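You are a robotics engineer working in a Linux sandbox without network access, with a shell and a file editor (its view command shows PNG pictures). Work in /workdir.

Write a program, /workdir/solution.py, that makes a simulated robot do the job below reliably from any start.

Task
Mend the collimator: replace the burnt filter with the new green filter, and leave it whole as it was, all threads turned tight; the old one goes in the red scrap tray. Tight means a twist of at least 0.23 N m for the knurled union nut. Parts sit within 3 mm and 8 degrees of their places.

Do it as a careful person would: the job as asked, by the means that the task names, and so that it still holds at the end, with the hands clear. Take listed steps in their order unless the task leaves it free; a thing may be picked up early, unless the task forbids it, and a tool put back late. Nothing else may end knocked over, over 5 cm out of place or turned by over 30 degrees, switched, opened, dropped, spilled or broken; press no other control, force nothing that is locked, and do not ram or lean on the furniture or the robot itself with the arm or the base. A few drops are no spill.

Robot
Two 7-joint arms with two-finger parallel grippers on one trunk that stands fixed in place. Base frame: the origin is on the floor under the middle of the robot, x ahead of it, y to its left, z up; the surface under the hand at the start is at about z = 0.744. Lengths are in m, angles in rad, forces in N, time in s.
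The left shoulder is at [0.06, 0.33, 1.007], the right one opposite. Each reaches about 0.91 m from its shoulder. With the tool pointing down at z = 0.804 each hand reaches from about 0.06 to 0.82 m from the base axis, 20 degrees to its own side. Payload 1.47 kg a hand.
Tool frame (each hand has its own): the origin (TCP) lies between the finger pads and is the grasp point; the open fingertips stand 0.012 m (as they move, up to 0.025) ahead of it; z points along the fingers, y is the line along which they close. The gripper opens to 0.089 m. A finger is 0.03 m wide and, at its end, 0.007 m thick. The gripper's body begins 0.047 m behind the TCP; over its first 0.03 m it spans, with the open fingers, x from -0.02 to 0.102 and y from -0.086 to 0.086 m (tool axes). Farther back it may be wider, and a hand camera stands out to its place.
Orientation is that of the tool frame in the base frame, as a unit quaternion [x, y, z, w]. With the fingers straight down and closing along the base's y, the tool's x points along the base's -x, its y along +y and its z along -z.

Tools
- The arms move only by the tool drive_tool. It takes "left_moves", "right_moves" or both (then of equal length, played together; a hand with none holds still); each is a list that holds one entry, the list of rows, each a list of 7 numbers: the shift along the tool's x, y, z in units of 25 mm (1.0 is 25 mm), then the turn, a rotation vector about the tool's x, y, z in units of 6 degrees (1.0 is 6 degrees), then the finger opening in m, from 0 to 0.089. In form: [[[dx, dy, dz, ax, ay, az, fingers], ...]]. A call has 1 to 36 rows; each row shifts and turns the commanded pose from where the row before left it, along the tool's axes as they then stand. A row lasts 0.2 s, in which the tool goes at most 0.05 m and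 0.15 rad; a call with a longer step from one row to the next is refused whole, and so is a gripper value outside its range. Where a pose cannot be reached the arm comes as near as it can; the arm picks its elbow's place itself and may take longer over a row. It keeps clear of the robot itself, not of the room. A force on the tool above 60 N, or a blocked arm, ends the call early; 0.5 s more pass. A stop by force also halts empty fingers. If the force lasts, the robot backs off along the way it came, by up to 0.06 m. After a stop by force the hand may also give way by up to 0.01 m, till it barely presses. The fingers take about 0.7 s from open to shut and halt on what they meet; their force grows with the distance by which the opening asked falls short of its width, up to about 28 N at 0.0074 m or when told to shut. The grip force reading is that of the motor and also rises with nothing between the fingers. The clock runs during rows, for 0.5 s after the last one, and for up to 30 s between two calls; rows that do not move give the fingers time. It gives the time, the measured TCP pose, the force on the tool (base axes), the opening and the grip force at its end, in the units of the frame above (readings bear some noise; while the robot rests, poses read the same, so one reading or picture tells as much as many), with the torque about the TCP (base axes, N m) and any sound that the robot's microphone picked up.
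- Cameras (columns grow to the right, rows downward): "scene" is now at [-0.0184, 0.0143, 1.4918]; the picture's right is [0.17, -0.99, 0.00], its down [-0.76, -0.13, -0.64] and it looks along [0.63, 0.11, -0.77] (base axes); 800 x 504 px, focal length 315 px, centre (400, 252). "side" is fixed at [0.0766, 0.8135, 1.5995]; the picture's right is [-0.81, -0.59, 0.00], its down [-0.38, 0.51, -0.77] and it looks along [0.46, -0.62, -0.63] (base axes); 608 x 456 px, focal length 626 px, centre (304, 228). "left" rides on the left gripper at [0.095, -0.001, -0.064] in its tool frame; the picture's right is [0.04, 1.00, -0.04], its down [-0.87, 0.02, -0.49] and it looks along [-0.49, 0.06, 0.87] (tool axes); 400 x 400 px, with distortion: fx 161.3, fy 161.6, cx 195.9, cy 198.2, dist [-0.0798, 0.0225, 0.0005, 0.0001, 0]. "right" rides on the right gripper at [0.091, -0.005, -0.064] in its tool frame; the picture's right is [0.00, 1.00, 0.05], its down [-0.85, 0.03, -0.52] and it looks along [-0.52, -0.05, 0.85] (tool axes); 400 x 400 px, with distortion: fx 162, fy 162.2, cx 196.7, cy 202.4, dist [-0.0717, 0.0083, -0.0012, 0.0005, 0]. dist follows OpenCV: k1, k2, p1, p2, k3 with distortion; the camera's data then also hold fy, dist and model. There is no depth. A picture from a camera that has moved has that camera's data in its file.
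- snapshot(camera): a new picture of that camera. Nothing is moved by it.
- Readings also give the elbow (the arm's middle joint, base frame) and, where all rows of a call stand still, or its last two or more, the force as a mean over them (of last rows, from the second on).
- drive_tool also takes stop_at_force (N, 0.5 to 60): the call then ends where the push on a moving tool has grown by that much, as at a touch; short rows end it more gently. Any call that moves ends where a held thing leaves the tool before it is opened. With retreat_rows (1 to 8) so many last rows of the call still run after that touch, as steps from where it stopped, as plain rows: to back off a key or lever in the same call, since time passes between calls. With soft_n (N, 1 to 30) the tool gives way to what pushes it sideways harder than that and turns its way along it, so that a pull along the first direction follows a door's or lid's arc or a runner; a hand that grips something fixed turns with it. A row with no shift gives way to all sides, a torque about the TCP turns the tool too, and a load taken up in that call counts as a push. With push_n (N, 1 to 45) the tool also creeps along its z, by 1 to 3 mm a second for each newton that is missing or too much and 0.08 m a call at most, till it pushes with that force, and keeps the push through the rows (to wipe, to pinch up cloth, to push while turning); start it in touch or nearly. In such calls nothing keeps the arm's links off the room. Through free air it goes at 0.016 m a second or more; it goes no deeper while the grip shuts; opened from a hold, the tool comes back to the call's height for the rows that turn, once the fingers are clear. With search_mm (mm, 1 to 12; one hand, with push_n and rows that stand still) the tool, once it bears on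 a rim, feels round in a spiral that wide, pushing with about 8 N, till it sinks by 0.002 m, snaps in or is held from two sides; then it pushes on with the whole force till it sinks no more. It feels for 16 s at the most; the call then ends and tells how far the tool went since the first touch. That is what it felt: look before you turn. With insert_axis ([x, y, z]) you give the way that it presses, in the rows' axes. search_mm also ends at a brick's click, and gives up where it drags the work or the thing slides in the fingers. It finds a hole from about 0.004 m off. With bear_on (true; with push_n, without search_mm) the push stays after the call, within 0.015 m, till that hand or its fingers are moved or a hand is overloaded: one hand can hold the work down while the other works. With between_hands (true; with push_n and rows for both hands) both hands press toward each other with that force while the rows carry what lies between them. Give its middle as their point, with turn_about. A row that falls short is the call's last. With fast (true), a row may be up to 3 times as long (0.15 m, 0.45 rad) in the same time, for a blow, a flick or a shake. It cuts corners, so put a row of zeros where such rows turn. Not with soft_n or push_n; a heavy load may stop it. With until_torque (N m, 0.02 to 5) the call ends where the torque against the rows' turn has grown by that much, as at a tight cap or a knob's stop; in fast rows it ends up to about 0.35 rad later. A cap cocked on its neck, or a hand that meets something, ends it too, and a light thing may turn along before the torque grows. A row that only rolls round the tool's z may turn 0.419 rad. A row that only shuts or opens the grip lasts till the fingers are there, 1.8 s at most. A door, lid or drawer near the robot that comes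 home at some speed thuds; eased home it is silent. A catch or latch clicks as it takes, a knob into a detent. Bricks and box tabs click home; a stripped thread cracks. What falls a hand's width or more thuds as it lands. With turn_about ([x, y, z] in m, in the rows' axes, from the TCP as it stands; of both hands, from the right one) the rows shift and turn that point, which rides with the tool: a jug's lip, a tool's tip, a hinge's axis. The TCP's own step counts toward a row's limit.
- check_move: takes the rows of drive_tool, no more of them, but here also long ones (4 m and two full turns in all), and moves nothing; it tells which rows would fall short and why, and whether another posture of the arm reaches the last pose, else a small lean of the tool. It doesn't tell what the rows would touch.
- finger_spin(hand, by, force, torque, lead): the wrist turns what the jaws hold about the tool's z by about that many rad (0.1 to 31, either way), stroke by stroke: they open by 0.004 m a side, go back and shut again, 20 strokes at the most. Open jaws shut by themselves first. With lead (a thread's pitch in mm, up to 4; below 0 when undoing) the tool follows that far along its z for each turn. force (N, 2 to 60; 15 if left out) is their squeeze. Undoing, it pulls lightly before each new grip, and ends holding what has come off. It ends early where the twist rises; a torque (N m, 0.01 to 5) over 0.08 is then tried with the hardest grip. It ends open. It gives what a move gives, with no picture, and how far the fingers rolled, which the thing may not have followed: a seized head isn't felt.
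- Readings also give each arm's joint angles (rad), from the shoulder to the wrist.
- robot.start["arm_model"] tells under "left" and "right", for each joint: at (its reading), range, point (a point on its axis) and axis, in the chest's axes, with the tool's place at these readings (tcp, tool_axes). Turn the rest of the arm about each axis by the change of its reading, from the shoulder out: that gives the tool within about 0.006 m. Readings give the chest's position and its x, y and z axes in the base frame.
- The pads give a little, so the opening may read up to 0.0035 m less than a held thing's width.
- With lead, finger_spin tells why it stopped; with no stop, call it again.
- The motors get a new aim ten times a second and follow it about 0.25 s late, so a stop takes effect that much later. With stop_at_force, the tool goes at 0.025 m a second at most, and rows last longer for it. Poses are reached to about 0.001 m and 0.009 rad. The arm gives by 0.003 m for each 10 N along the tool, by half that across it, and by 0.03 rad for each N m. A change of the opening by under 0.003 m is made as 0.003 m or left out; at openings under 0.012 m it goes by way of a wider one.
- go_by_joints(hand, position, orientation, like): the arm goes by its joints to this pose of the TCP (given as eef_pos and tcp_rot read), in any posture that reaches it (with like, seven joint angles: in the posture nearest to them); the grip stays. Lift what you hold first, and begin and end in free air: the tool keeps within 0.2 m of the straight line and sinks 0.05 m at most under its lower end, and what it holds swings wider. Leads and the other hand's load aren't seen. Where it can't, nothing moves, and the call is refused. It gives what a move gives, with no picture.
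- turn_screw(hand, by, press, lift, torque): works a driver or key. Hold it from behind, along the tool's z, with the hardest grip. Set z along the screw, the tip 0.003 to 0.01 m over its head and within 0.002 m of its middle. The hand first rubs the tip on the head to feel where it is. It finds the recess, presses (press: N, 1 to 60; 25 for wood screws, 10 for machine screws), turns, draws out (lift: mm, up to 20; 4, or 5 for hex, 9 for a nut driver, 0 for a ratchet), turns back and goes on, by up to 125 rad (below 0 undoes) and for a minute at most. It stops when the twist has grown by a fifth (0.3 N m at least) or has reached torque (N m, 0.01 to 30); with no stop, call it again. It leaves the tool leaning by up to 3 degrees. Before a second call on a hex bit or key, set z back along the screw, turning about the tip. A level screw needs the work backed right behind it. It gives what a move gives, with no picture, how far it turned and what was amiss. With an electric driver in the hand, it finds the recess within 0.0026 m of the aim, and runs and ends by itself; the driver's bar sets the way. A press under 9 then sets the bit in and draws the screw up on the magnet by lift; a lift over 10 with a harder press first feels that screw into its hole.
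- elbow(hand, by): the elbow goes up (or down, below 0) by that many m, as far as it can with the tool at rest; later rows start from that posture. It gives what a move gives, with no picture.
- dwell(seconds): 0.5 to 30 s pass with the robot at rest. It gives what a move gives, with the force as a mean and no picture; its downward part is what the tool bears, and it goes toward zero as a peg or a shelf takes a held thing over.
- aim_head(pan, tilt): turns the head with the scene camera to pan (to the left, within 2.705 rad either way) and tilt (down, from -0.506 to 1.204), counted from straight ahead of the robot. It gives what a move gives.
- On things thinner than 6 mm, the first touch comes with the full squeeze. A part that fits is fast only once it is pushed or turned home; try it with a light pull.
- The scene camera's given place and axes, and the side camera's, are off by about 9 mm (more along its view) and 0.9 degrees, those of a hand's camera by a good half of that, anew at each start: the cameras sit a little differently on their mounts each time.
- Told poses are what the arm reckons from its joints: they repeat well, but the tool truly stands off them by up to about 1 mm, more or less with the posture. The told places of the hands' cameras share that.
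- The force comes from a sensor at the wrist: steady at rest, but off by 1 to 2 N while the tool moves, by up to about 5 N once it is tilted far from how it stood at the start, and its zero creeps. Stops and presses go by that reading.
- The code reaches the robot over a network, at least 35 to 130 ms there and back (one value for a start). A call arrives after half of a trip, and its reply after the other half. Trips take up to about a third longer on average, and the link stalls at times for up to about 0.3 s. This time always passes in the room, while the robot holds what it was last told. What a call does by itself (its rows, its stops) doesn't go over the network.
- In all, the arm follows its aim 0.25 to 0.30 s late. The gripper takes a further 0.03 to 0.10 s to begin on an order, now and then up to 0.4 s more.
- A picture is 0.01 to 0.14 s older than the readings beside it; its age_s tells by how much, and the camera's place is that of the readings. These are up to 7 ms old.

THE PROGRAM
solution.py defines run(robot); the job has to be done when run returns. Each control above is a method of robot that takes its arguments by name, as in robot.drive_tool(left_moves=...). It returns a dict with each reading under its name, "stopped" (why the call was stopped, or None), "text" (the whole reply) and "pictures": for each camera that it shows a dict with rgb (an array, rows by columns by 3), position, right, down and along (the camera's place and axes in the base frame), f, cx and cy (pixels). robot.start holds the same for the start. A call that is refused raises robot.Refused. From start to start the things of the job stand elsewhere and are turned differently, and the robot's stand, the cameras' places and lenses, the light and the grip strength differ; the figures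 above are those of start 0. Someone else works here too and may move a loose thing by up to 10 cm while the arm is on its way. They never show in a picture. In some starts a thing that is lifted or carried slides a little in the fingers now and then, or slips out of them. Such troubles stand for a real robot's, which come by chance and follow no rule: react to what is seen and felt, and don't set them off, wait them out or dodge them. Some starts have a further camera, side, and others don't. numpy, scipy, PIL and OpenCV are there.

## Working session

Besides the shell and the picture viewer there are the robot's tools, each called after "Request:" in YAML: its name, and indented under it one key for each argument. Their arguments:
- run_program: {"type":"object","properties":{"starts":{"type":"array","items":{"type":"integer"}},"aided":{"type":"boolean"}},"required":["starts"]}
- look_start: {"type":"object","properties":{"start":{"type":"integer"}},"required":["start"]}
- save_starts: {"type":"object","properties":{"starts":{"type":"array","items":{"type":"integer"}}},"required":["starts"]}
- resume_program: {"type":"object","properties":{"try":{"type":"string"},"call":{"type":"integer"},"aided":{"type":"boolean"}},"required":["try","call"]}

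Start 0 reads:
clock: 0.0
left_eef_pos: [0.421, 0.1917, 1.0194]
left_tcp_rot: [0.0, 1.0, -0.001, 0.0]
left_wrist_force: [0.1, -0.1, 0.0]
left_wrist_torque: [0.02, 0.02, 0.0]
left_grip_width: 0.0888
left_finger_force: 0.1
left_joint angles: [1.133, -0.403, -0.656, 2.197, -0.251, 1.278, -2.552]
left_elbow: [0.056, 0.413, 1.293]
right_eef_pos: [0.4582, -0.1964, 1.0326]
right_tcp_rot: [0.0, 1.0, 0.002, -0.001]
right_wrist_force: [0.1, -0.1, 0.2]
right_wrist_torque: [0.01, 0.01, 0.0]
right_grip_width: 0.0888
right_finger_force: 0.0
right_joint angles: [1.655, -0.532, -1.082, 2.039, -0.469, 1.393, -2.416]
right_elbow: [0.1171, -0.4531, 1.2721]
chest position: [0.0001, -0.0001, 1.0071]
chest axes: [[1.0, 0.0001, 0.0], [-0.0001, 1.0, 0.0], [0.0, 0.0, 1.0]]
head pan, tilt: [0.169, 0.88]
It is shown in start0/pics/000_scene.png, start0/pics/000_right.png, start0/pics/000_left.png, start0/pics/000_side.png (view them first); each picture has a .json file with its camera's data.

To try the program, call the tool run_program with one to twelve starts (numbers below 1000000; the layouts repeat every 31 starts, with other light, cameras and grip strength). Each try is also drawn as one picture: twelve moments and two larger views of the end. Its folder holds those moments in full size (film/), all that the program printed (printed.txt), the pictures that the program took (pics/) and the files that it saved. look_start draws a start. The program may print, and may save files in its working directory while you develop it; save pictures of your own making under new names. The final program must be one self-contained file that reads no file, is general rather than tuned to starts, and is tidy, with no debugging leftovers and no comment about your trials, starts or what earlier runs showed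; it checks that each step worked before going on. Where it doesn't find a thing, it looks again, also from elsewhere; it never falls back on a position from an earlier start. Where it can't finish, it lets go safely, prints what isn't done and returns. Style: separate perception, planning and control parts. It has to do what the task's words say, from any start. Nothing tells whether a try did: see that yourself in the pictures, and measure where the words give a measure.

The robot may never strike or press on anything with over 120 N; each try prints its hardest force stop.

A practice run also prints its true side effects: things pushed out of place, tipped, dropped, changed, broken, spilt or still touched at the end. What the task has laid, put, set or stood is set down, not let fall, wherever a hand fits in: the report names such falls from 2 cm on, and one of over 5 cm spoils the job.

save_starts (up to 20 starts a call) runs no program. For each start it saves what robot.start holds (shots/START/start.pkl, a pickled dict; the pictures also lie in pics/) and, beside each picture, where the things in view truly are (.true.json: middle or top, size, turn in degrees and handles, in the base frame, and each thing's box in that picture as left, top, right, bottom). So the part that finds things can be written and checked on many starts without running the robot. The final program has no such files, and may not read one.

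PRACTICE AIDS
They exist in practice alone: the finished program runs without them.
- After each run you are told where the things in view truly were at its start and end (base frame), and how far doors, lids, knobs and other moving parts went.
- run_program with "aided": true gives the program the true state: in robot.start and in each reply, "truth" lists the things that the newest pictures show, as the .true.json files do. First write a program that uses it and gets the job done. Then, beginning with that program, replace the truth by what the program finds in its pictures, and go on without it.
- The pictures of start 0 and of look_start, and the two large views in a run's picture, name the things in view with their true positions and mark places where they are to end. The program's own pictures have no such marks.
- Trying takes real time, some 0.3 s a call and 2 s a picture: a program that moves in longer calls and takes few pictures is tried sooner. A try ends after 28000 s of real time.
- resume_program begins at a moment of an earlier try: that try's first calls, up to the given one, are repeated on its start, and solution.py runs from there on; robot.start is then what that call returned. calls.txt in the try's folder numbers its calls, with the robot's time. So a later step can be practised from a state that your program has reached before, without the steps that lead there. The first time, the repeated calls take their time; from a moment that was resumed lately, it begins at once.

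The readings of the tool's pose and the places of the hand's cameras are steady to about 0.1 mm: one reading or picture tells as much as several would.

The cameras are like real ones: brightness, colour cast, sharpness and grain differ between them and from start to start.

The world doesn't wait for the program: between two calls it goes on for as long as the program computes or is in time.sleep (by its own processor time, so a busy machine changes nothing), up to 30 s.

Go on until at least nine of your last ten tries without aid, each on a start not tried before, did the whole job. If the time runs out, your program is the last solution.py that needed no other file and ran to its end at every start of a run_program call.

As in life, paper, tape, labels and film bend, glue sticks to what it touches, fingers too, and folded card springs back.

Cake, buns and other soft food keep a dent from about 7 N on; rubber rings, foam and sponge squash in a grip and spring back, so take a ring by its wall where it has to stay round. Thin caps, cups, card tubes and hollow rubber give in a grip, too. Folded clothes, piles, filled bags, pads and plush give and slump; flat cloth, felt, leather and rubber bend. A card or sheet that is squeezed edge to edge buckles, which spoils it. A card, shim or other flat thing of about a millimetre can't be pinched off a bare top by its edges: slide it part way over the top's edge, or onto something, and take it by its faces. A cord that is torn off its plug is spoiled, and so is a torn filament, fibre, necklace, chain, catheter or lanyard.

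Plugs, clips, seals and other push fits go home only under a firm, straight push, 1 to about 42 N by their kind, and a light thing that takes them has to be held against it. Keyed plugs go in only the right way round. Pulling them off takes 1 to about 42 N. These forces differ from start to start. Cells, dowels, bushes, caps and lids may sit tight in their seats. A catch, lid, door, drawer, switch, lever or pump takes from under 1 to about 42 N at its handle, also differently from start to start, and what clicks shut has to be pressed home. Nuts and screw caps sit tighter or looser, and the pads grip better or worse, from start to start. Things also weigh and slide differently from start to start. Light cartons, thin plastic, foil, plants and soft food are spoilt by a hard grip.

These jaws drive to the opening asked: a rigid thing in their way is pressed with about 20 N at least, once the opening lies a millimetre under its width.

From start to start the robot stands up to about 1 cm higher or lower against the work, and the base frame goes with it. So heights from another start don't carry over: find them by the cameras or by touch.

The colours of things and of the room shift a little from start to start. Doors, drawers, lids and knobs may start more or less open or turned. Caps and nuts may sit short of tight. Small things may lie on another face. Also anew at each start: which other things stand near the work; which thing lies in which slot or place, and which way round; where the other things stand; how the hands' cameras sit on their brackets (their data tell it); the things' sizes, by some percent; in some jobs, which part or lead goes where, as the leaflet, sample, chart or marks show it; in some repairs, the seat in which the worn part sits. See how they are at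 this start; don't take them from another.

```bash
cd /workdir; ls -laR . | head -50; for f in start0/pics/*.json; do echo $f; cat $f; echo; done; nproc; free -g; python3 -c "import cv2, scipy, numpy; print(cv2.__version__, scipy.__version__, numpy.__version__)"
```

```text
.:
total 16
drwxr-xr-x  4 agent agent 4096 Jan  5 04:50 .
drwxr-xr-x 22 root  root  4096 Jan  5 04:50 ..
drwxr-xr-x  2 agent agent 4096 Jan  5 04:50 pics
drwxr-xr-x  3 agent agent 4096 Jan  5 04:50 start0

./pics:
total 8
drwxr-xr-x 2 agent agent 4096 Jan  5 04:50 .
drwxr-xr-x 4 agent agent 4096 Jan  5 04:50 ..

./start0:
total 12
drwxr-xr-x 3 agent agent 4096 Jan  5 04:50 .
drwxr-xr-x 4 agent agent 4096 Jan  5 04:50 ..
drwxr-xr-x 2 agent agent 4096 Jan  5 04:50 pics

./start0/pics:
total 1504
drwxr-xr-x 2 agent agent   4096 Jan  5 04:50 .
drwxr-xr-x 3 agent agent   4096 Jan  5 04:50 ..
-rw-r--r-- 1 agent agent    276 Jan  1  1970 000_left.json
-rw-r--r-- 1 agent agent 237074 Jan  1  1970 000_left.png
-rw-r--r-- 1 agent agent    278 Jan  1  1970 000_right.json
-rw-r--r-- 1 agent agent 252856 Jan  1  1970 000_right.png
-rw-r--r-- 1 agent agent    197 Jan  1  1970 000_scene.json
-rw-r--r-- 1 agent agent 580980 Jan  1  1970 000_scene.png
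-rw-r--r-- 1 agent agent    199 Jan  1  1970 000_side.json
-rw-r--r-- 1 agent agent 439869 Jan  1  1970 000_side.png
start0/pics/000_left.json
{"position": [0.3274, 0.1899, 1.0817], "right": [-0.0434, 0.9982, 0.0402], "down": [0.8731, 0.0183, 0.4874], "along": [0.4857, 0.0562, -0.8723], "f": 161.3, "cx": 195.9, "cy": 198.2, "fy": 161.6, "dist": [-0.0798, 0.0225, 0.0005, 0.0001, 0], "model": "radial", "age_s": 0.024}
start0/pics/000_right.json
{"position": [0.3665, -0.2016, 1.0969], "right": [0.001, 0.9987, -0.0507], "down": [0.8533, 0.0257, 0.5208], "along": [0.5214, -0.0438, -0.8522], "f": 162.0, "cx": 196.7, "cy": 202.4, "fy": 162.2, "dist": [-0.0717, 0.0083, -0.0012, 0.0005, 0], "model": "radial", "age_s": 0.034}
start0/pics/000_scene.json
{"position": [-0.0184, 0.0143, 1.4918], "right": [0.1688, -0.9857, 0.0], "down": [-0.7591, -0.13, -0.6379], "along": [0.6288, 0.1077, -0.7701], "f": 315.2, "cx": 400.0, "cy": 252.0, "age_s": 0.045}
start0/pics/000_side.json
{"position": [0.0766, 0.8135, 1.5995], "right": [-0.8051, -0.5931, 0.0], "down": [-0.3752, 0.5093, -0.7745], "along": [0.4594, -0.6236, -0.6325], "f": 626.4, "cx": 304.0, "cy": 228.0, "age_s": 0.073}
2
               total        used        free      shared  buff/cache   available
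Mem:               3           0           3           0           0           3
Swap:              0           0           0
4.12.0 1.16.1 2.3.5
```

View /workdir/start0/pics/000_scene.png

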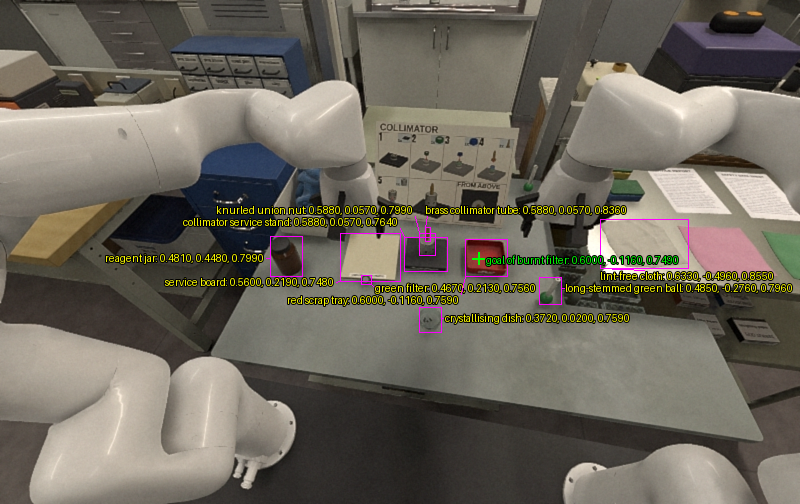

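View /workdir/start0/pics/000_right.png

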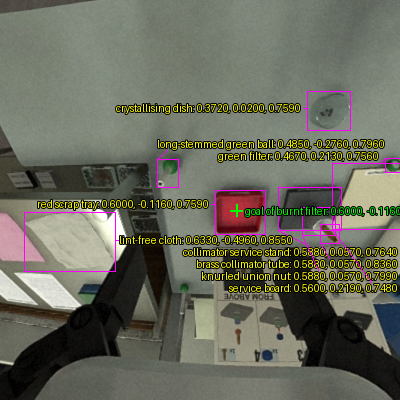

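View /workdir/start0/pics/000_left.png

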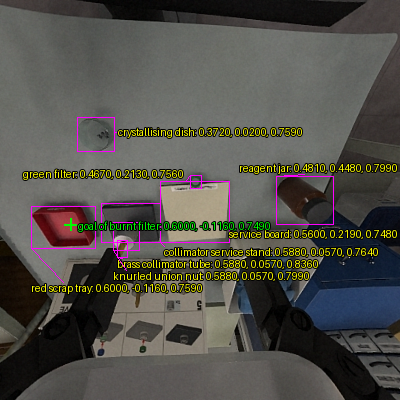

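View /workdir/start0/pics/000_side.png

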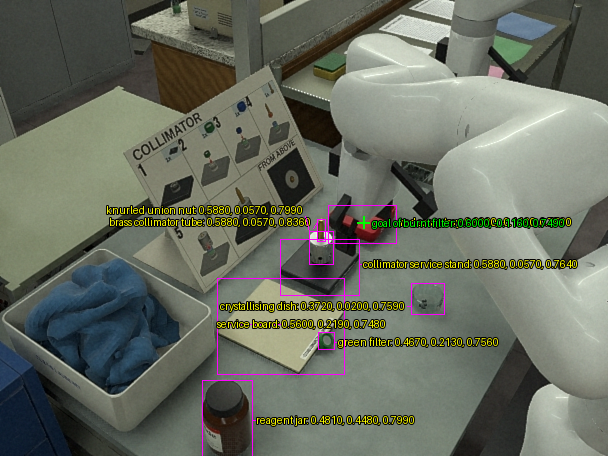

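Request:
save_starts:
  starts: [0,1,2,3,4,5,6,7,8,9,10,11,12,13,14,15]

```text
shots/0: start.pkl, pics/000_scene.true.json, pics/000_right.true.json, pics/000_left.true.json, pics/000_side.true.json
shots/1: start.pkl, pics/000_scene.true.json, pics/000_right.true.json, pics/000_left.true.json, pics/000_side.true.json
shots/2: start.pkl, pics/000_scene.true.json, pics/000_right.true.json, pics/000_left.true.json, pics/000_side.true.json
shots/3: start.pkl, pics/000_scene.true.json, pics/000_right.true.json, pics/000_left.true.json, pics/000_side.true.json
shots/4: start.pkl, pics/000_scene.true.json, pics/000_right.true.json, pics/000_left.true.json, pics/000_side.true.json
shots/5: start.pkl, pics/000_scene.true.json, pics/000_right.true.json, pics/000_left.true.json, pics/000_side.true.json
shots/6: start.pkl, pics/000_scene.true.json, pics/000_right.true.json, pics/000_left.true.json, pics/000_side.true.json
shots/7: start.pkl, pics/000_scene.true.json, pics/000_right.true.json, pics/000_left.true.json, pics/000_side.true.json
shots/8: start.pkl, pics/000_scene.true.json, pics/000_right.true.json, pics/000_left.true.json, pics/000_side.true.json
shots/9: start.pkl, pics/000_scene.true.json, pics/000_right.true.json, pics/000_left.true.json, pics/000_side.true.json
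shots/10: start.pkl, pics/000_scene.true.json, pics/000_right.true.json, pics/000_left.true.json, pics/000_side.true.json
shots/11: start.pkl, pics/000_scene.true.json, pics/000_right.true.json, pics/000_left.true.json, pics/000_side.true.json
shots/12: start.pkl, pics/000_scene.true.json, pics/000_right.true.json, pics/000_left.true.json, pics/000_side.true.json
shots/13: start.pkl, pics/000_scene.true.json, pics/000_right.true.json, pics/000_left.true.json, pics/000_side.true.json
shots/14: start.pkl, pics/000_scene.true.json, pics/000_right.true.json, pics/000_left.true.json, pics/000_side.true.json
shots/15: start.pkl, pics/000_scene.true.json, pics/000_right.true.json, pics/000_left.true.json, pics/000_side.true.json
```

```bash
cd /workdir; ls shots/0/pics; cat shots/0/pics/000_scene.true.json; echo; python3 -c "
import pickle
s=pickle.load(open('shots/0/start.pkl','rb'))
for k,v in s.items():
    if k=='pictures':
        for c,p in v.items(): print(c,{a:(b if a!='rgb' else b.shape) for a,b in p.items()})
    else: print(k,repr(v))
"
```

```text
000_left.json
000_left.png
000_left.true.json
000_right.json
000_right.png
000_right.true.json
000_scene.json
000_scene.png
000_scene.true.json
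000_side.json
000_side.png
000_side.true.json
{"time_s": 0.0, "things": [{"name": "collimator service stand", "centre": [0.588, 0.057, 0.764], "size": [0.123, 0.113, 0.04], "yaw": -86.0, "tilt": 0, "foot_top_z": [0.744, 0.784], "box": [404, 237, 447, 271]}, {"name": "green filter", "centre": [0.467, 0.213, 0.756], "size": [0.027, 0.027, 0.015], "yaw": 177.0, "tilt": 39, "foot_top_z": [0.741, 0.771], "box": [361, 275, 371, 284]}, {"name": "brass collimator tube", "centre": [0.588, 0.057, 0.836], "size": [0.027, 0.026, 0.061], "yaw": -86.0, "tilt": 0, "foot_top_z": [0.806, 0.867], "box": [425, 227, 430, 241]}, {"name": "knurled union nut", "centre": [0.588, 0.057, 0.799], "size": [0.045, 0.045, 0.046], "yaw": -86.0, "tilt": 0, "foot_top_z": [0.776, 0.823], "box": [419, 233, 435, 255]}, {"name": "red scrap tray", "top": [0.6, -0.116, 0.749], "size": [0.097, 0.097], "yaw": 94.0}, {"name": "long-stemmed green ball", "centre": [0.485, -0.276, 0.796], "size": [0.034, 0.032, 0.103], "yaw": -27.0, "tilt": 0, "foot_top_z": [0.744, 0.848], "box": [539, 277, 561, 304]}, {"name": "service board", "centre": [0.56, 0.219, 0.748], "size": [0.159, 0.171, 0.008], "yaw": -84.0, "tilt": 0, "foot_top_z": [0.744, 0.752], "box": [340, 233, 400, 281]}, {"name": "crystallising dish", "centre": [0.372, 0.02, 0.759], "size": [0.057, 0.057, 0.029], "yaw": -90.0, "tilt": 0, "foot_top_z": [0.744, 0.773], "box": [419, 307, 441, 332]}, {"name": "red scrap tray", "centre": [0.6, -0.116, 0.759], "size": [0.111, 0.111, 0.03], "yaw": -86.0, "tilt": 0, "foot_top_z": [0.744, 0.774], "box": [465, 239, 507, 276]}, {"name": "reagent jar", "centre": [0.481, 0.448, 0.799], "size": [0.068, 0.065, 0.109], "yaw": 121.0, "tilt": 0, "foot_top_z": [0.744, 0.854], "box": [270, 236, 302, 276]}, {"name": "lint-free cloth",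 "centre": [0.633, -0.496, 0.855], "corners": [[0.541, -0.436, 0.857], [0.575, -0.589, 0.856], [0.729, -0.558, 0.855], [0.695, -0.404, 0.856]], "top_z": 0.857, "own_corners": [[0.729, -0.558, 0.855], [0.695, -0.404, 0.856], [0.541, -0.436, 0.857], [0.575, -0.589, 0.856]], "lies_open": 1.0, "box": [600, 219, 688, 268]}]}
stopped None
text 'clock: 0.0\nleft_eef_pos: [0.421, 0.1917, 1.0194]\nleft_tcp_rot: [0.0, 1.0, -0.001, 0.0]\nleft_wrist_force: [0.1, -0.1, 0.0]\nleft_wrist_torque: [0.02, 0.02, 0.0]\nleft_grip_width: 0.0888\nleft_finger_force: 0.1\nleft_joint angles: [1.133, -0.403, -0.656, 2.197, -0.251, 1.278, -2.552]\nleft_elbow: [0.056, 0.413, 1.293]\nright_eef_pos: [0.4582, -0.1964, 1.0326]\nright_tcp_rot: [0.0, 1.0, 0.002, -0.001]\nright_wrist_force: [0.1, -0.1, 0.2]\nright_wrist_torque: [0.01, 0.01, 0.0]\nright_grip_width: 0.0888\nright_finger_force: 0.0\nright_joint angles: [1.655, -0.532, -1.082, 2.039, -0.469, 1.393, -2.416]\nright_elbow: [0.1171, -0.4531, 1.2721]\nchest position: [0.0001, -0.0001, 1.0071]\nchest axes: [[1.0, 0.0001, 0.0], [-0.0001, 1.0, 0.0], [0.0, 0.0, 1.0]]\nhead pan, tilt: [0.169, 0.88]'
clock 0.0
left_eef_pos [0.421, 0.1917, 1.0194]
left_tcp_rot [0.0, 1.0, -0.001, 0.0]
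left_wrist_force [0.1, -0.1, 0.0]
left_wrist_torque [0.02, 0.02, 0.0]
left_grip_width 0.0888
left_finger_force 0.1
left_joint angles [1.133, -0.403, -0.656, 2.197, -0.251, 1.278, -2.552]
left_elbow [0.056, 0.413, 1.293]
right_eef_pos [0.4582, -0.1964, 1.0326]
right_tcp_rot [0.0, 1.0, 0.002, -0.001]
right_wrist_force [0.1, -0.1, 0.2]
right_wrist_torque [0.01, 0.01, 0.0]
right_grip_width 0.0888
right_finger_force 0.0
right_joint angles [1.655, -0.532, -1.082, 2.039, -0.469, 1.393, -2.416]
right_elbow [0.1171, -0.4531, 1.2721]
chest position [0.0001, -0.0001, 1.0071]
chest axes [[1.0, 0.0001, 0.0], [-0.0001, 1.0, 0.0], [0.0, 0.0, 1.0]]
head pan, tilt [0.169, 0.88]
scene {'position': array([-0.0184,  0.0143,  1.4918]), 'right': array([ 0.1688, -0.9857,  0.    ]), 'down': array([-0.7591, -0.13  , -0.6379]), 'along': array([ 0.6288,  0.1077, -0.7701]), 'f': 315.2, 'cx': 400.0, 'cy': 252.0, 'age_s': 0.045, 'rgb': (504, 800, 3)}
right {'position': array([ 0.3665, -0.2016,  1.0969]), 'right': array([ 0.001 ,  0.9987, -0.0507]), 'down': array([0.8533, 0.0257, 0.5208]), 'along': array([ 0.5214, -0.0438, -0.8522]), 'f': 162.0, 'cx': 196.7, 'cy': 202.4, 'fy': 162.2, 'dist': array([-0.0717,  0.0083, -0.0012,  0.0005,  0.    ]), 'model': 'radial', 'age_s': 0.034, 'rgb': (400, 400, 3)}
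left {'position': array([0.3274, 0.1899, 1.0817]), 'right': array([-0.0434,  0.9982,  0.0402]), 'down': array([0.8731, 0.0183, 0.4874]), 'along': array([ 0.4857,  0.0562, -0.8723]), 'f': 161.3, 'cx': 195.9, 'cy': 198.2, 'fy': 161.6, 'dist': array([-0.0798,  0.0225,  0.0005,  0.0001,  0.    ]), 'model': 'radial', 'age_s': 0.024, 'rgb': (400, 400, 3)}
side {'position': array([0.0766, 0.8135, 1.5995]), 'right': array([-0.8051, -0.5931,  0.    ]), 'down': array([-0.3752,  0.5093, -0.7745]), 'along': array([ 0.4594, -0.6236, -0.6325]), 'f': 626.4, 'cx': 304.0, 'cy': 228.0, 'age_s': 0.073, 'rgb': (456, 608, 3)}
arm_model {'left': {'at': [1.13307, -0.40335, -0.65677, 2.19772, -0.2515, 1.27723, -2.55185], 'range': [[-3.05433, 3.05433], [-2.02458, 2.05949], [-3.05433, 3.05433], [-0.05236, 3.15905], [-3.05433, 3.05433], [-1.65806, 3.10669], [-3.05433, 3.05433]], 'point': [[0.06, 0.33, 0.0], [0.06, 0.33, 0.0], [0.0112, 0.4342, 0.2695], [0.0565, 0.4131, 0.2858], [0.3577, 0.2346, 0.2591], [0.3577, 0.2346, 0.2591], [0.4209, 0.1921, 0.1622]], 'axis': [[0.0, 0.0, -1.0], [0.9057, 0.4239, 0.0], [0.1664, -0.3555, -0.9198], [0.4792, 0.8444, -0.2397], [-0.7955, 0.5332, 0.2878], [0.5564, 0.8309, -0.0013], [-0.0006, 0.002, 1.0]], 'slides': [False, False, False, False, False, False, False], 'tcp': [0.421, 0.1918, 0.0124], 'tool_axes': [[-1.0, 0.0002, -0.0006], [0.0002, 1.0, -0.002], [0.0006, -0.002, -1.0]]}, 'right': {'at': [1.6544, -0.5318, -1.08263, 2.03924, -0.46949, 1.39207, -2.41554], 'range': [[-3.05433, 3.05433], [-2.02458, 2.05949], [-3.05433, 3.05433], [-0.05236, 3.15905], [-3.05433, 3.05433], [-1.65806, 3.10669], [-3.05433, 3.05433]], 'point': [[0.06, -0.33, 0.0], [0.06, -0.33, 0.0], [0.0724, -0.4781, 0.2525], [0.1168, -0.4531, 0.265], [0.4015, -0.2476, 0.2723], [0.4015, -0.2476, 0.2723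], [0.4582, -0.1969, 0.1754]], 'axis': [[0.0, 0.0, 1.0], [-0.9965, -0.0834, 0.0], [0.0423, -0.5054, 0.8619], [-0.5309, 0.7194, 0.4479], [0.7361, 0.6533, -0.1769], [-0.6634, 0.7483, 0.0029], [-0.0013, 0.0027, -1.0]], 'slides': [False, False, False, False, False, False, False], 'tcp': [0.458, -0.1965, 0.0256], 'tool_axes': [[-1.0, 0.0008, 0.0013], [0.0008, 1.0, 0.0027], [-0.0013, 0.0027, -1.0]]}}
```

Request:
save_starts:
  starts: [16,17,18,19,20,21,22,23,24,25,26,27,28,29,30]

```text
shots/16: start.pkl, pics/000_scene.true.json, pics/000_right.true.json, pics/000_left.true.json, pics/000_side.true.json
shots/17: start.pkl, pics/000_scene.true.json, pics/000_right.true.json, pics/000_left.true.json, pics/000_side.true.json
shots/18: start.pkl, pics/000_scene.true.json, pics/000_right.true.json, pics/000_left.true.json, pics/000_side.true.json
shots/19: start.pkl, pics/000_scene.true.json, pics/000_right.true.json, pics/000_left.true.json, pics/000_side.true.json
shots/20: start.pkl, pics/000_scene.true.json, pics/000_right.true.json, pics/000_left.true.json, pics/000_side.true.json
shots/21: start.pkl, pics/000_scene.true.json, pics/000_right.true.json, pics/000_left.true.json, pics/000_side.true.json
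shots/22: start.pkl, pics/000_scene.true.json, pics/000_right.true.json, pics/000_left.true.json, pics/000_side.true.json
shots/23: start.pkl, pics/000_scene.true.json, pics/000_right.true.json, pics/000_left.true.json, pics/000_side.true.json
shots/24: start.pkl, pics/000_scene.true.json, pics/000_right.true.json, pics/000_left.true.json, pics/000_side.true.json
shots/25: start.pkl, pics/000_scene.true.json, pics/000_right.true.json, pics/000_left.true.json, pics/000_side.true.json
shots/26: start.pkl, pics/000_scene.true.json, pics/000_right.true.json, pics/000_left.true.json, pics/000_side.true.json
shots/27: start.pkl, pics/000_scene.true.json, pics/000_right.true.json, pics/000_left.true.json, pics/000_side.true.json
shots/28: start.pkl, pics/000_scene.true.json, pics/000_right.true.json, pics/000_left.true.json, pics/000_side.true.json
shots/29: start.pkl, pics/000_scene.true.json, pics/000_right.true.json, pics/000_left.true.json, pics/000_side.true.json
shots/30: start.pkl, pics/000_scene.true.json, pics/000_right.true.json, pics/000_left.true.json, pics/000_side.true.json
```

```bash
cd /workdir; mkdir -p tools tmp; cat > tools/summ.py <<'E'
import json,glob,pickle
for s in range(31):
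    T={}
    for f in sorted(glob.glob(f'shots/{s}/pics/*.true.json')):
        for t in json.load(open(f))['things']:
            if 'centre' in t: T[t['name']]=t
    st=pickle.load(open(f'shots/{s}/start.pkl','rb'))
    print('==',s, st['left_eef_pos'],st['right_eef_pos'],st['head pan, tilt'], st['chest position'])
    keys=['collimator','filter','nut','tray','board','lens','ring','spacer']
    oth=[]
    for n,t in sorted(T.items()):
        if any(k in n for k in keys): print('   ',n,t['centre'],t.get('size'),t.get('yaw'),t.get('tilt'),t.get('foot_top_z'))
        else: oth.append((n,t['centre'][:2]))
    print('    oth',oth)
E
python3 tools/summ.py | head -130
python3 -c "
from PIL import Image
im=Image.open('shots/0/pics/000_scene.png').crop((330,110,530,290)).resize((1200,1080),Image.LANCZOS); im.save('tmp/a.png')
im=Image.open('shots/0/pics/000_side.png').crop((110,50,400,390)).resize((1160,1360),Image.LANCZOS); im.save('tmp/b.png')
"
```

```text
== 0 [0.421, 0.1917, 1.0194] [0.4582, -0.1964, 1.0326] [0.169, 0.88] [0.0001, -0.0001, 1.0071]
    brass collimator tube [0.588, 0.057, 0.836] [0.027, 0.026, 0.061] -86.0 0 [0.806, 0.867]
    collimator service stand [0.588, 0.057, 0.764] [0.123, 0.113, 0.04] -86.0 0 [0.744, 0.784]
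    green filter [0.467, 0.213, 0.756] [0.027, 0.027, 0.015] 177.0 39 [0.741, 0.771]
    knurled union nut [0.588, 0.057, 0.799] [0.045, 0.045, 0.046] -86.0 0 [0.776, 0.823]
    red scrap tray [0.6, -0.116, 0.759] [0.111, 0.111, 0.03] -86.0 0 [0.744, 0.774]
    service board [0.56, 0.219, 0.748] [0.159, 0.171, 0.008] -84.0 0 [0.744, 0.752]
    oth [('crystallising dish', [0.372, 0.02]), ('lint-free cloth', [0.633, -0.496]), ('long-stemmed green ball', [0.485, -0.276]), ('reagent jar', [0.481, 0.448])]
== 1 [0.4387, 0.1485, 1.0244] [0.4864, -0.2539, 0.9867] [-0.002, 0.874] [0.0001, 0.0001, 1.0068]
    brass collimator tube [0.621, -0.035, 0.821] [0.026, 0.025, 0.06] -85.0 0 [0.791, 0.851]
    collimator service stand [0.621, -0.035, 0.75] [0.12, 0.11, 0.039] -85.0 0 [0.731, 0.77]
    green filter [0.657, 0.172, 0.746] [0.026, 0.026, 0.015] 171.0 0 [0.739, 0.754]
    knurled union nut [0.621, -0.035, 0.785] [0.044, 0.044, 0.046] -85.0 0 [0.762, 0.807]
    red scrap tray [0.596, -0.192, 0.746] [0.107, 0.107, 0.03] -95.0 0 [0.731, 0.761]
    service board [0.595, 0.205, 0.735] [0.139, 0.16, 0.008] -90.0 0 [0.731, 0.739]
    oth [('conical flask', [0.429, -0.403]), ('crystallising dish', [0.413, -0.069]), ('lint-free cloth', [0.675, -0.52])]
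== 2 [0.45, 0.2429, 1.0207] [0.3762, -0.1083, 1.0864] [0.047, 0.833] [-0.0, 0.0001, 1.0071]
    brass collimator tube [0.691, 0.054, 0.827] [0.027, 0.026, 0.062] -91.0 0 [0.796, 0.858]
    collimator service stand [0.691, 0.054, 0.754] [0.124, 0.113, 0.04] -91.0 0 [0.734, 0.774]
    green filter [0.546, 0.199, 0.749] [0.027, 0.027, 0.015] -9.0 0 [0.742, 0.757]
    knurled union nut [0.691, 0.054, 0.789] [0.045, 0.045, 0.047] -91.0 0 [0.766, 0.813]
    red scrap tray [0.652, -0.162, 0.747] [0.105, 0.105, 0.026] -117.0 0 [0.734, 0.76]
    service board [0.603, 0.226, 0.738] [0.155, 0.158, 0.008] -97.0 0 [0.734, 0.742]
    oth [('crystallising dish', [0.473, -0.04]), ('solvent bottle', [0.495, 0.468])]
== 3 [0.4312, 0.1678, 1.0358] [0.4745, -0.2337, 0.9888] [-0.065, 0.787] [0.0, -0.0001, 1.0069]
    brass collimator tube [0.674, 0.009, 0.834] [0.027, 0.026, 0.062] -76.0 0 [0.803, 0.865]
    collimator service stand [0.674, 0.009, 0.762] [0.124, 0.113, 0.04] -76.0 0 [0.742, 0.782]
    green filter [0.631, 0.156, 0.757] [0.027, 0.027, 0.015] -62.0 0 [0.749, 0.765]
    knurled union nut [0.674, 0.009, 0.797] [0.045, 0.045, 0.047] -76.0 0 [0.774, 0.82]
    red scrap tray [0.701, -0.156, 0.757] [0.11, 0.11, 0.03] -51.0 0 [0.742, 0.771]
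    service board [0.652, 0.17, 0.746] [0.141, 0.175, 0.008] -86.0 0 [0.742, 0.749]
    oth [('crystallising dish', [0.474, -0.05]), ('lint-free cloth', [0.769, -0.535]), ('solvent bottle', [0.528, 0.418])]
== 4 [0.4457, 0.1241, 1.0326] [0.4102, -0.2136, 1.0672] [0.056, 0.916] [0.0001, 0.0001, 1.0072]
    brass collimator tube [0.581, -0.046, 0.834] [0.027, 0.026, 0.062] -139.0 0 [0.803, 0.865]
    collimator service stand [0.581, -0.046, 0.762] [0.123, 0.113, 0.04] -139.0 0 [0.742, 0.782]
    green filter [0.573, 0.18, 0.757] [0.027, 0.027, 0.015] -90.0 0 [0.75, 0.765]
    knurled union nut [0.581, -0.046, 0.797] [0.045, 0.045, 0.047] -139.0 0 [0.774, 0.82]
    red scrap tray [0.585, -0.212, 0.756] [0.104, 0.104, 0.028] -82.0 0 [0.742, 0.77]
    service board [0.547, 0.148, 0.746] [0.141, 0.184, 0.008] -81.0 0 [0.742, 0.75]
    oth [('crystallising dish', [0.401, -0.044])]
== 5 [0.4318, 0.1665, 1.057] [0.3964, -0.2384, 1.0475] [-0.197, 0.808] [-0.0001, -0.0001, 1.0071]
    brass collimator tube [0.701, -0.071, 0.828] [0.025, 0.024, 0.057] -103.0 0 [0.799, 0.857]
    collimator service stand [0.701, -0.071, 0.761] [0.115, 0.105, 0.037] -103.0 0 [0.742, 0.779]
    green filter [0.724, 0.031, 0.753] [0.025, 0.025, 0.014] 3.0 38 [0.739, 0.767]
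    knurled union nut [0.701, -0.071, 0.794] [0.042, 0.042, 0.043] -103.0 0 [0.772, 0.815]
    red scrap tray [0.637, -0.266, 0.756] [0.116, 0.116, 0.028] -50.0 0 [0.742, 0.77]
    service board [0.688, 0.114, 0.746] [0.149, 0.179, 0.007] -91.0 0 [0.742, 0.75]
    oth [('crystallising dish', [0.528, -0.078]), ('solvent bottle', [0.446, -0.452])]
== 6 [0.4081, 0.2185, 1.0259] [0.3643, -0.1437, 1.0826] [0.117, 0.85] [-0.0001, -0.0002, 1.007]
    brass collimator tube [0.651, 0.048, 0.839] [0.026, 0.026, 0.061] -111.0 0 [0.809, 0.87]
    collimator service stand [0.651, 0.048, 0.768] [0.122, 0.112, 0.04] -111.0 0 [0.748, 0.788]
    green filter [0.614, 0.208, 0.764] [0.026, 0.026, 0.015] -34.0 0 [0.756, 0.771]
    knurled union nut [0.651, 0.048, 0.803] [0.045, 0.045, 0.046] -111.0 0 [0.78, 0.826]
    red scrap tray [0.639, -0.137, 0.763] [0.102, 0.102, 0.029] -126.0 0 [0.748, 0.777]
    service board [0.67, 0.215, 0.752] [0.157, 0.167, 0.008] -103.0 0 [0.748, 0.756]
    oth [('bench cleaner spray', [0.528, 0.428]), ('conical flask', [0.499, -0.351]), ('crystallising dish', [0.497, -0.012]), ('long-stemmed green ball', [0.651, 0.481])]
== 7 [0.3669, 0.1367, 1.0759] [0.4459, -0.1224, 1.0048] [0.07, 0.862] [0.0, 0.0001, 1.007]
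    brass collimator tube [0.597, 0.017, 0.84] [0.026, 0.026, 0.061] -88.0 0 [0.809, 0.87]
    collimator service stand [0.597, 0.017, 0.769] [0.121, 0.111, 0.039] -88.0 0 [0.749, 0.788]
    green filter [0.623, 0.21, 0.764] [0.026, 0.026, 0.015] -78.0 0 [0.757, 0.772]
    knurled union nut [0.597, 0.017, 0.803] [0.045, 0.045, 0.046] -88.0 0 [0.78, 0.826]
    red scrap tray [0.646, -0.148, 0.763] [0.104, 0.104, 0.027] -83.0 0 [0.749, 0.776]
    service board [0.64, 0.166, 0.753] [0.139, 0.176, 0.008] -89.0 0 [0.749, 0.757]
    oth [('crystallising dish', [0.516, -0.103]), ('lab bottle', [0.555, 0.412]), ('reagent jar', [0.502, -0.296])]
== 8 [0.3751, 0.1137, 1.0667] [0.4085, -0.2175, 1.0816] [-0.03, 0.848] [0.0, 0.0001, 1.0068]
    brass collimator tube [0.648, -0.056, 0.829] [0.025, 0.024, 0.058] -67.0 0 [0.8, 0.857]
    collimator service stand [0.648, -0.056, 0.761] [0.115, 0.106, 0.037] -67.0 0 [0.742, 0.78]
    green filter [0.54, 0.112, 0.757] [0.025, 0.025, 0.014] -100.0 0 [0.75, 0.764]
    knurled union nut [0.648, -0.056, 0.795] [0.042, 0.042, 0.044] -89.0 0 [0.773, 0.817]
    red scrap tray [0.628, -0.211, 0.755] [0.116, 0.116, 0.026] -75.0 0 [0.742, 0.768]
    service board [0.599, 0.122, 0.746] [0.161, 0.166, 0.008] -68.0 0 [0.742, 0.75]
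    oth [('crystallising dish', [0.463, -0.054])]
== 9 [0.4636, 0.3384, 1.0357] [0.4444, -0.13, 0.9947] [0.188, 0.873] [-0.0, -0.0001, 1.0071]
    brass collimator tube [0.589, 0.13, 0.827] [0.027, 0.026, 0.062] -106.0 0 [0.796, 0.857]
    collimator service stand [0.589, 0.13, 0.755] [0.123, 0.113, 0.04] -106.0 0 [0.735, 0.775]
    green filter [0.636, 0.268, 0.75] [0.027, 0.027, 0.015] -122.0 0 [0.742, 0.758]
    knurled union nut [0.589, 0.13, 0.79] [0.045, 0.045, 0.047] -106.0 0 [0.766, 0.813]
    red scrap tray [0.631, -0.031, 0.75] [0.111, 0.111, 0.03] -113.0 0 [0.735, 0.765]
    service board [0.57, 0.304, 0.738] [0.156, 0.165, 0.008] -90.0 0 [0.735, 0.742]
    oth [('blue lab t-shirt', [0.762, 0.553]), ('crystallising dish', [0.389, 0.093]), ('lab beaker', [0.475, 0.526]), ('laundry basket', [0.74, 0.542]), ('lint-free cloth', [0.686, -0.395])]
== 10 [0.3831, 0.0806, 1.0805] [0.4713, -0.2507, 0.9807] [-0.175, 0.864] [0.0001, -0.0001, 1.0071]
    brass collimator tube [0.592, -0.1, 0.822] [0.026, 0.025, 0.06] -85.0 0 [0.792, 0.852]
    collimator service stand [0.592, -0.1, 0.752] [0.12, 0.11, 0.039] -85.0 0 [0.732, 0.771]
    green filter [0.589, 0.003, 0.748] [0.026, 0.026, 0.015] 117.0 0 [0.741, 0.756]
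    knurled union nut [0.592, -0.1, 0.786] [0.044, 0.044, 0.045] -85.0 0 [0.763, 0.809]
    red scrap tray [0.57, -0.248, 0.747] [0.108, 0.108, 0.029] -67.0 0 [0.732, 0.761]
    service board [0.573, 0.065, 0.737] [0.155, 0.179, 0.008] -78.0 0 [0.732, 0.741]
    oth [('crystallising dish', [0.406, -0.137]), ('lint-free cloth', [0.673, -0.626]), ('long-stemmed green ball', [0.524, 0.283]), ('solvent bottle', [0.403, -0.403])]
== 11 [0.367, 0.1367, 1.0815] [0.5423, -0.304, 1.0087] [0.023, 0.915] [0.0001, -0.0001, 1.0069]
    brass collimator tube [0.638, -0.016, 0.824] [0.026, 0.025, 0.059] -93.0 0 [0.794, 0.853]
    collimator leaflet [0.892, -0.093, 0.868] [0.42, 0.193, 0.265] -99.0 0 [0.736, 1.001]
    collimator service stand [0.638, -0.016, 0.755] [0.118, 0.108, 0.038] -93.0 0 [0.736, 0.774]
    green filter [0.572, 0.199, 0.75] [0.026, 0.026, 0.015] -124.0 0 [0.743, 0.758]
    knurled union nut [0.638, -0.016, 0.789] [0.043, 0.043, 0.045] 15.0 0 [0.766, 0.811]
    red scrap tray [0.517, -0.214, 0.749] [0.106, 0.106, 0.026] -124.0 0 [0.736, 0.762]
    service board [0.623, 0.153, 0.739] [0.159, 0.168, 0.007] -102.0 0 [0.736, 0.743]
    oth [('conical flask', [0.371, -0.446]), ('crystallising dish', [0.41, -0.054]), ('lint-free cloth', [0.604, -0.565]), ('solvent bottle', [0.479, 0.357]), ('sponge', [0.797, -0.585])]
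== 12 [0.4302, 0.1705, 1.0676] [0.4191, -0.1972, 1.0207] [-0.272, 0.724] [-0.0001, 0.0001, 1.007]
    brass collimator tube [0.683, -0.053, 0.837] [0.026, 0.025, 0.059] -93.0 0 [0.807, 0.866]
    collimator service stand [0.683, -0.053, 0.768] [0.118, 0.108, 0.038] -93.0 0 [0.749, 0.787]
    green filter [0.536, 0.152, 0.764] [0.026, 0.026, 0.015] 2.0 0 [0.756, 0.771]
    knurled union nut [0.683, -0.053, 0.801] [0.043, 0.043, 0.045] -93.0 0 [0.779, 0.824]
    red scrap tray [0.598, -0.192, 0.763] [0.113, 0.113, 0.03] -103.0 0 [0.748, 0.778]
    service board [0.581, 0.109, 0.752] [0.145, 0.162, 0.008] -95.0 0 [0.748, 0.756]
    oth [('crystallising dish', [0.436, -0.022]), ('long-stemmed green ball', [0.658, -0.388]), ('reagent jar', [0.518, 0.318])]
== 13 [0.3732, 0.1169, 1.0965] [0.554, -0.3219, 1.0109] [0.0, 0.852] [-0.0001, -0.0001, 1.007]
    brass collimator tube [0.678, -0.041, 0.835] [0.025, 0.024, 0.058] -53.0 0 [0.806, 0.864]
    collimator service stand [0.678, -0.041, 0.768] [0.116, 0.106, 0.038] -53.0 0 [0.749, 0.786]
    green filter [0.676, 0.121, 0.764] [0.025, 0.025, 0.014] -58.0 0 [0.757, 0.771]
    knurled union nut [0.678, -0.041, 0.801] [0.042, 0.042, 0.044] -53.0 0 [0.779, 0.822]
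    red scrap tray [0.584, -0.158, 0.762] [0.107, 0.107, 0.027] -99.0 0 [0.749, 0.776]
    service board [0.642, 0.138, 0.753] [0.16, 0.159, 0.008] -92.0 0 [0.749, 0.757]
    oth [('crystallising dish', [0.46, -0.11]), ('lint-free cloth', [0.631, -0.549]), ('long-stemmed green ball', [0.467, -0.313]), ('sponge', [0.824, -0.565])]
== 14 [0.4484, 0.1139, 1.0197] [0.3985, -0.2356, 1.0393] [-0.01, 0.817] [-0.0001, 0.0001, 1.007]
    brass collimator tube [0.674, -0.05, 0.832] [0.028, 0.027, 0.064] -107.0 0 [0.8, 0.864]
    collimator service stand [0.674, -0.05, 0.757] [0.128, 0.117, 0.042] -107.0 0 [0.736, 0.778]
    green filter [0.604, 0.177, 0.752] [0.028, 0.028, 0.016] 42.0 0 [0.744, 0.76]
    knurled union nut [0.674, -0.05, 0.793] [0.047, 0.047, 0.048] -107.0 0 [0.769, 0.818]
    red scrap tray [0.636, -0.2, 0.749] [0.111, 0.111, 0.026] -94.0 0 [0.736, 0.762]
    service board [0.658, 0.135, 0.74] [0.148, 0.176, 0.008] -103.0 0 [0.736, 0.744]
    oth [('crystallising dish', [0.519, -0.06]), ('lab bottle', [0.592, 0.344])]
== 15 [0.4386, 0.1471, 1.007] [0.3642, -0.1434, 1.0876] [-0.091, 0.864] [0.0, 0.0, 1.0071]
    brass collimator tube [0.707, -0.052, 0.83] [0.025, 0.024, 0.057] -111.0 0 [0.801, 0.858]
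    collimator service stand [0.707, -0.052, 0.763] [0.113, 0.104, 0.037] -111.0 0 [0.745, 0.782]
    green filter [0.497, 0.157, 0.755] [0.025, 0.025, 0.014] -137.0 28 [0.74, 0.769]
    knurled union nut [0.707, -0.052, 0.795] [0.042, 0.042, 0.043] -111.0 0 [0.774, 0.817]
    red scrap tray [0.635, -0.246, 0.76] [0.118, 0.118, 0.03] -89.0 0 [0.745, 0.775]
    service board [0.591, 0.123, 0.749] [0.16, 0.165, 0.008] -88.0 0 [0.745, 0.753]
    oth [('crystallising dish', [0.439, -0.139])]
== 16 [0.3988, 0.2346, 1.0395] [0.3744, -0.1134, 1.0817] [-0.101, 0.703] [-0.0, 0.0, 1.0071]
```

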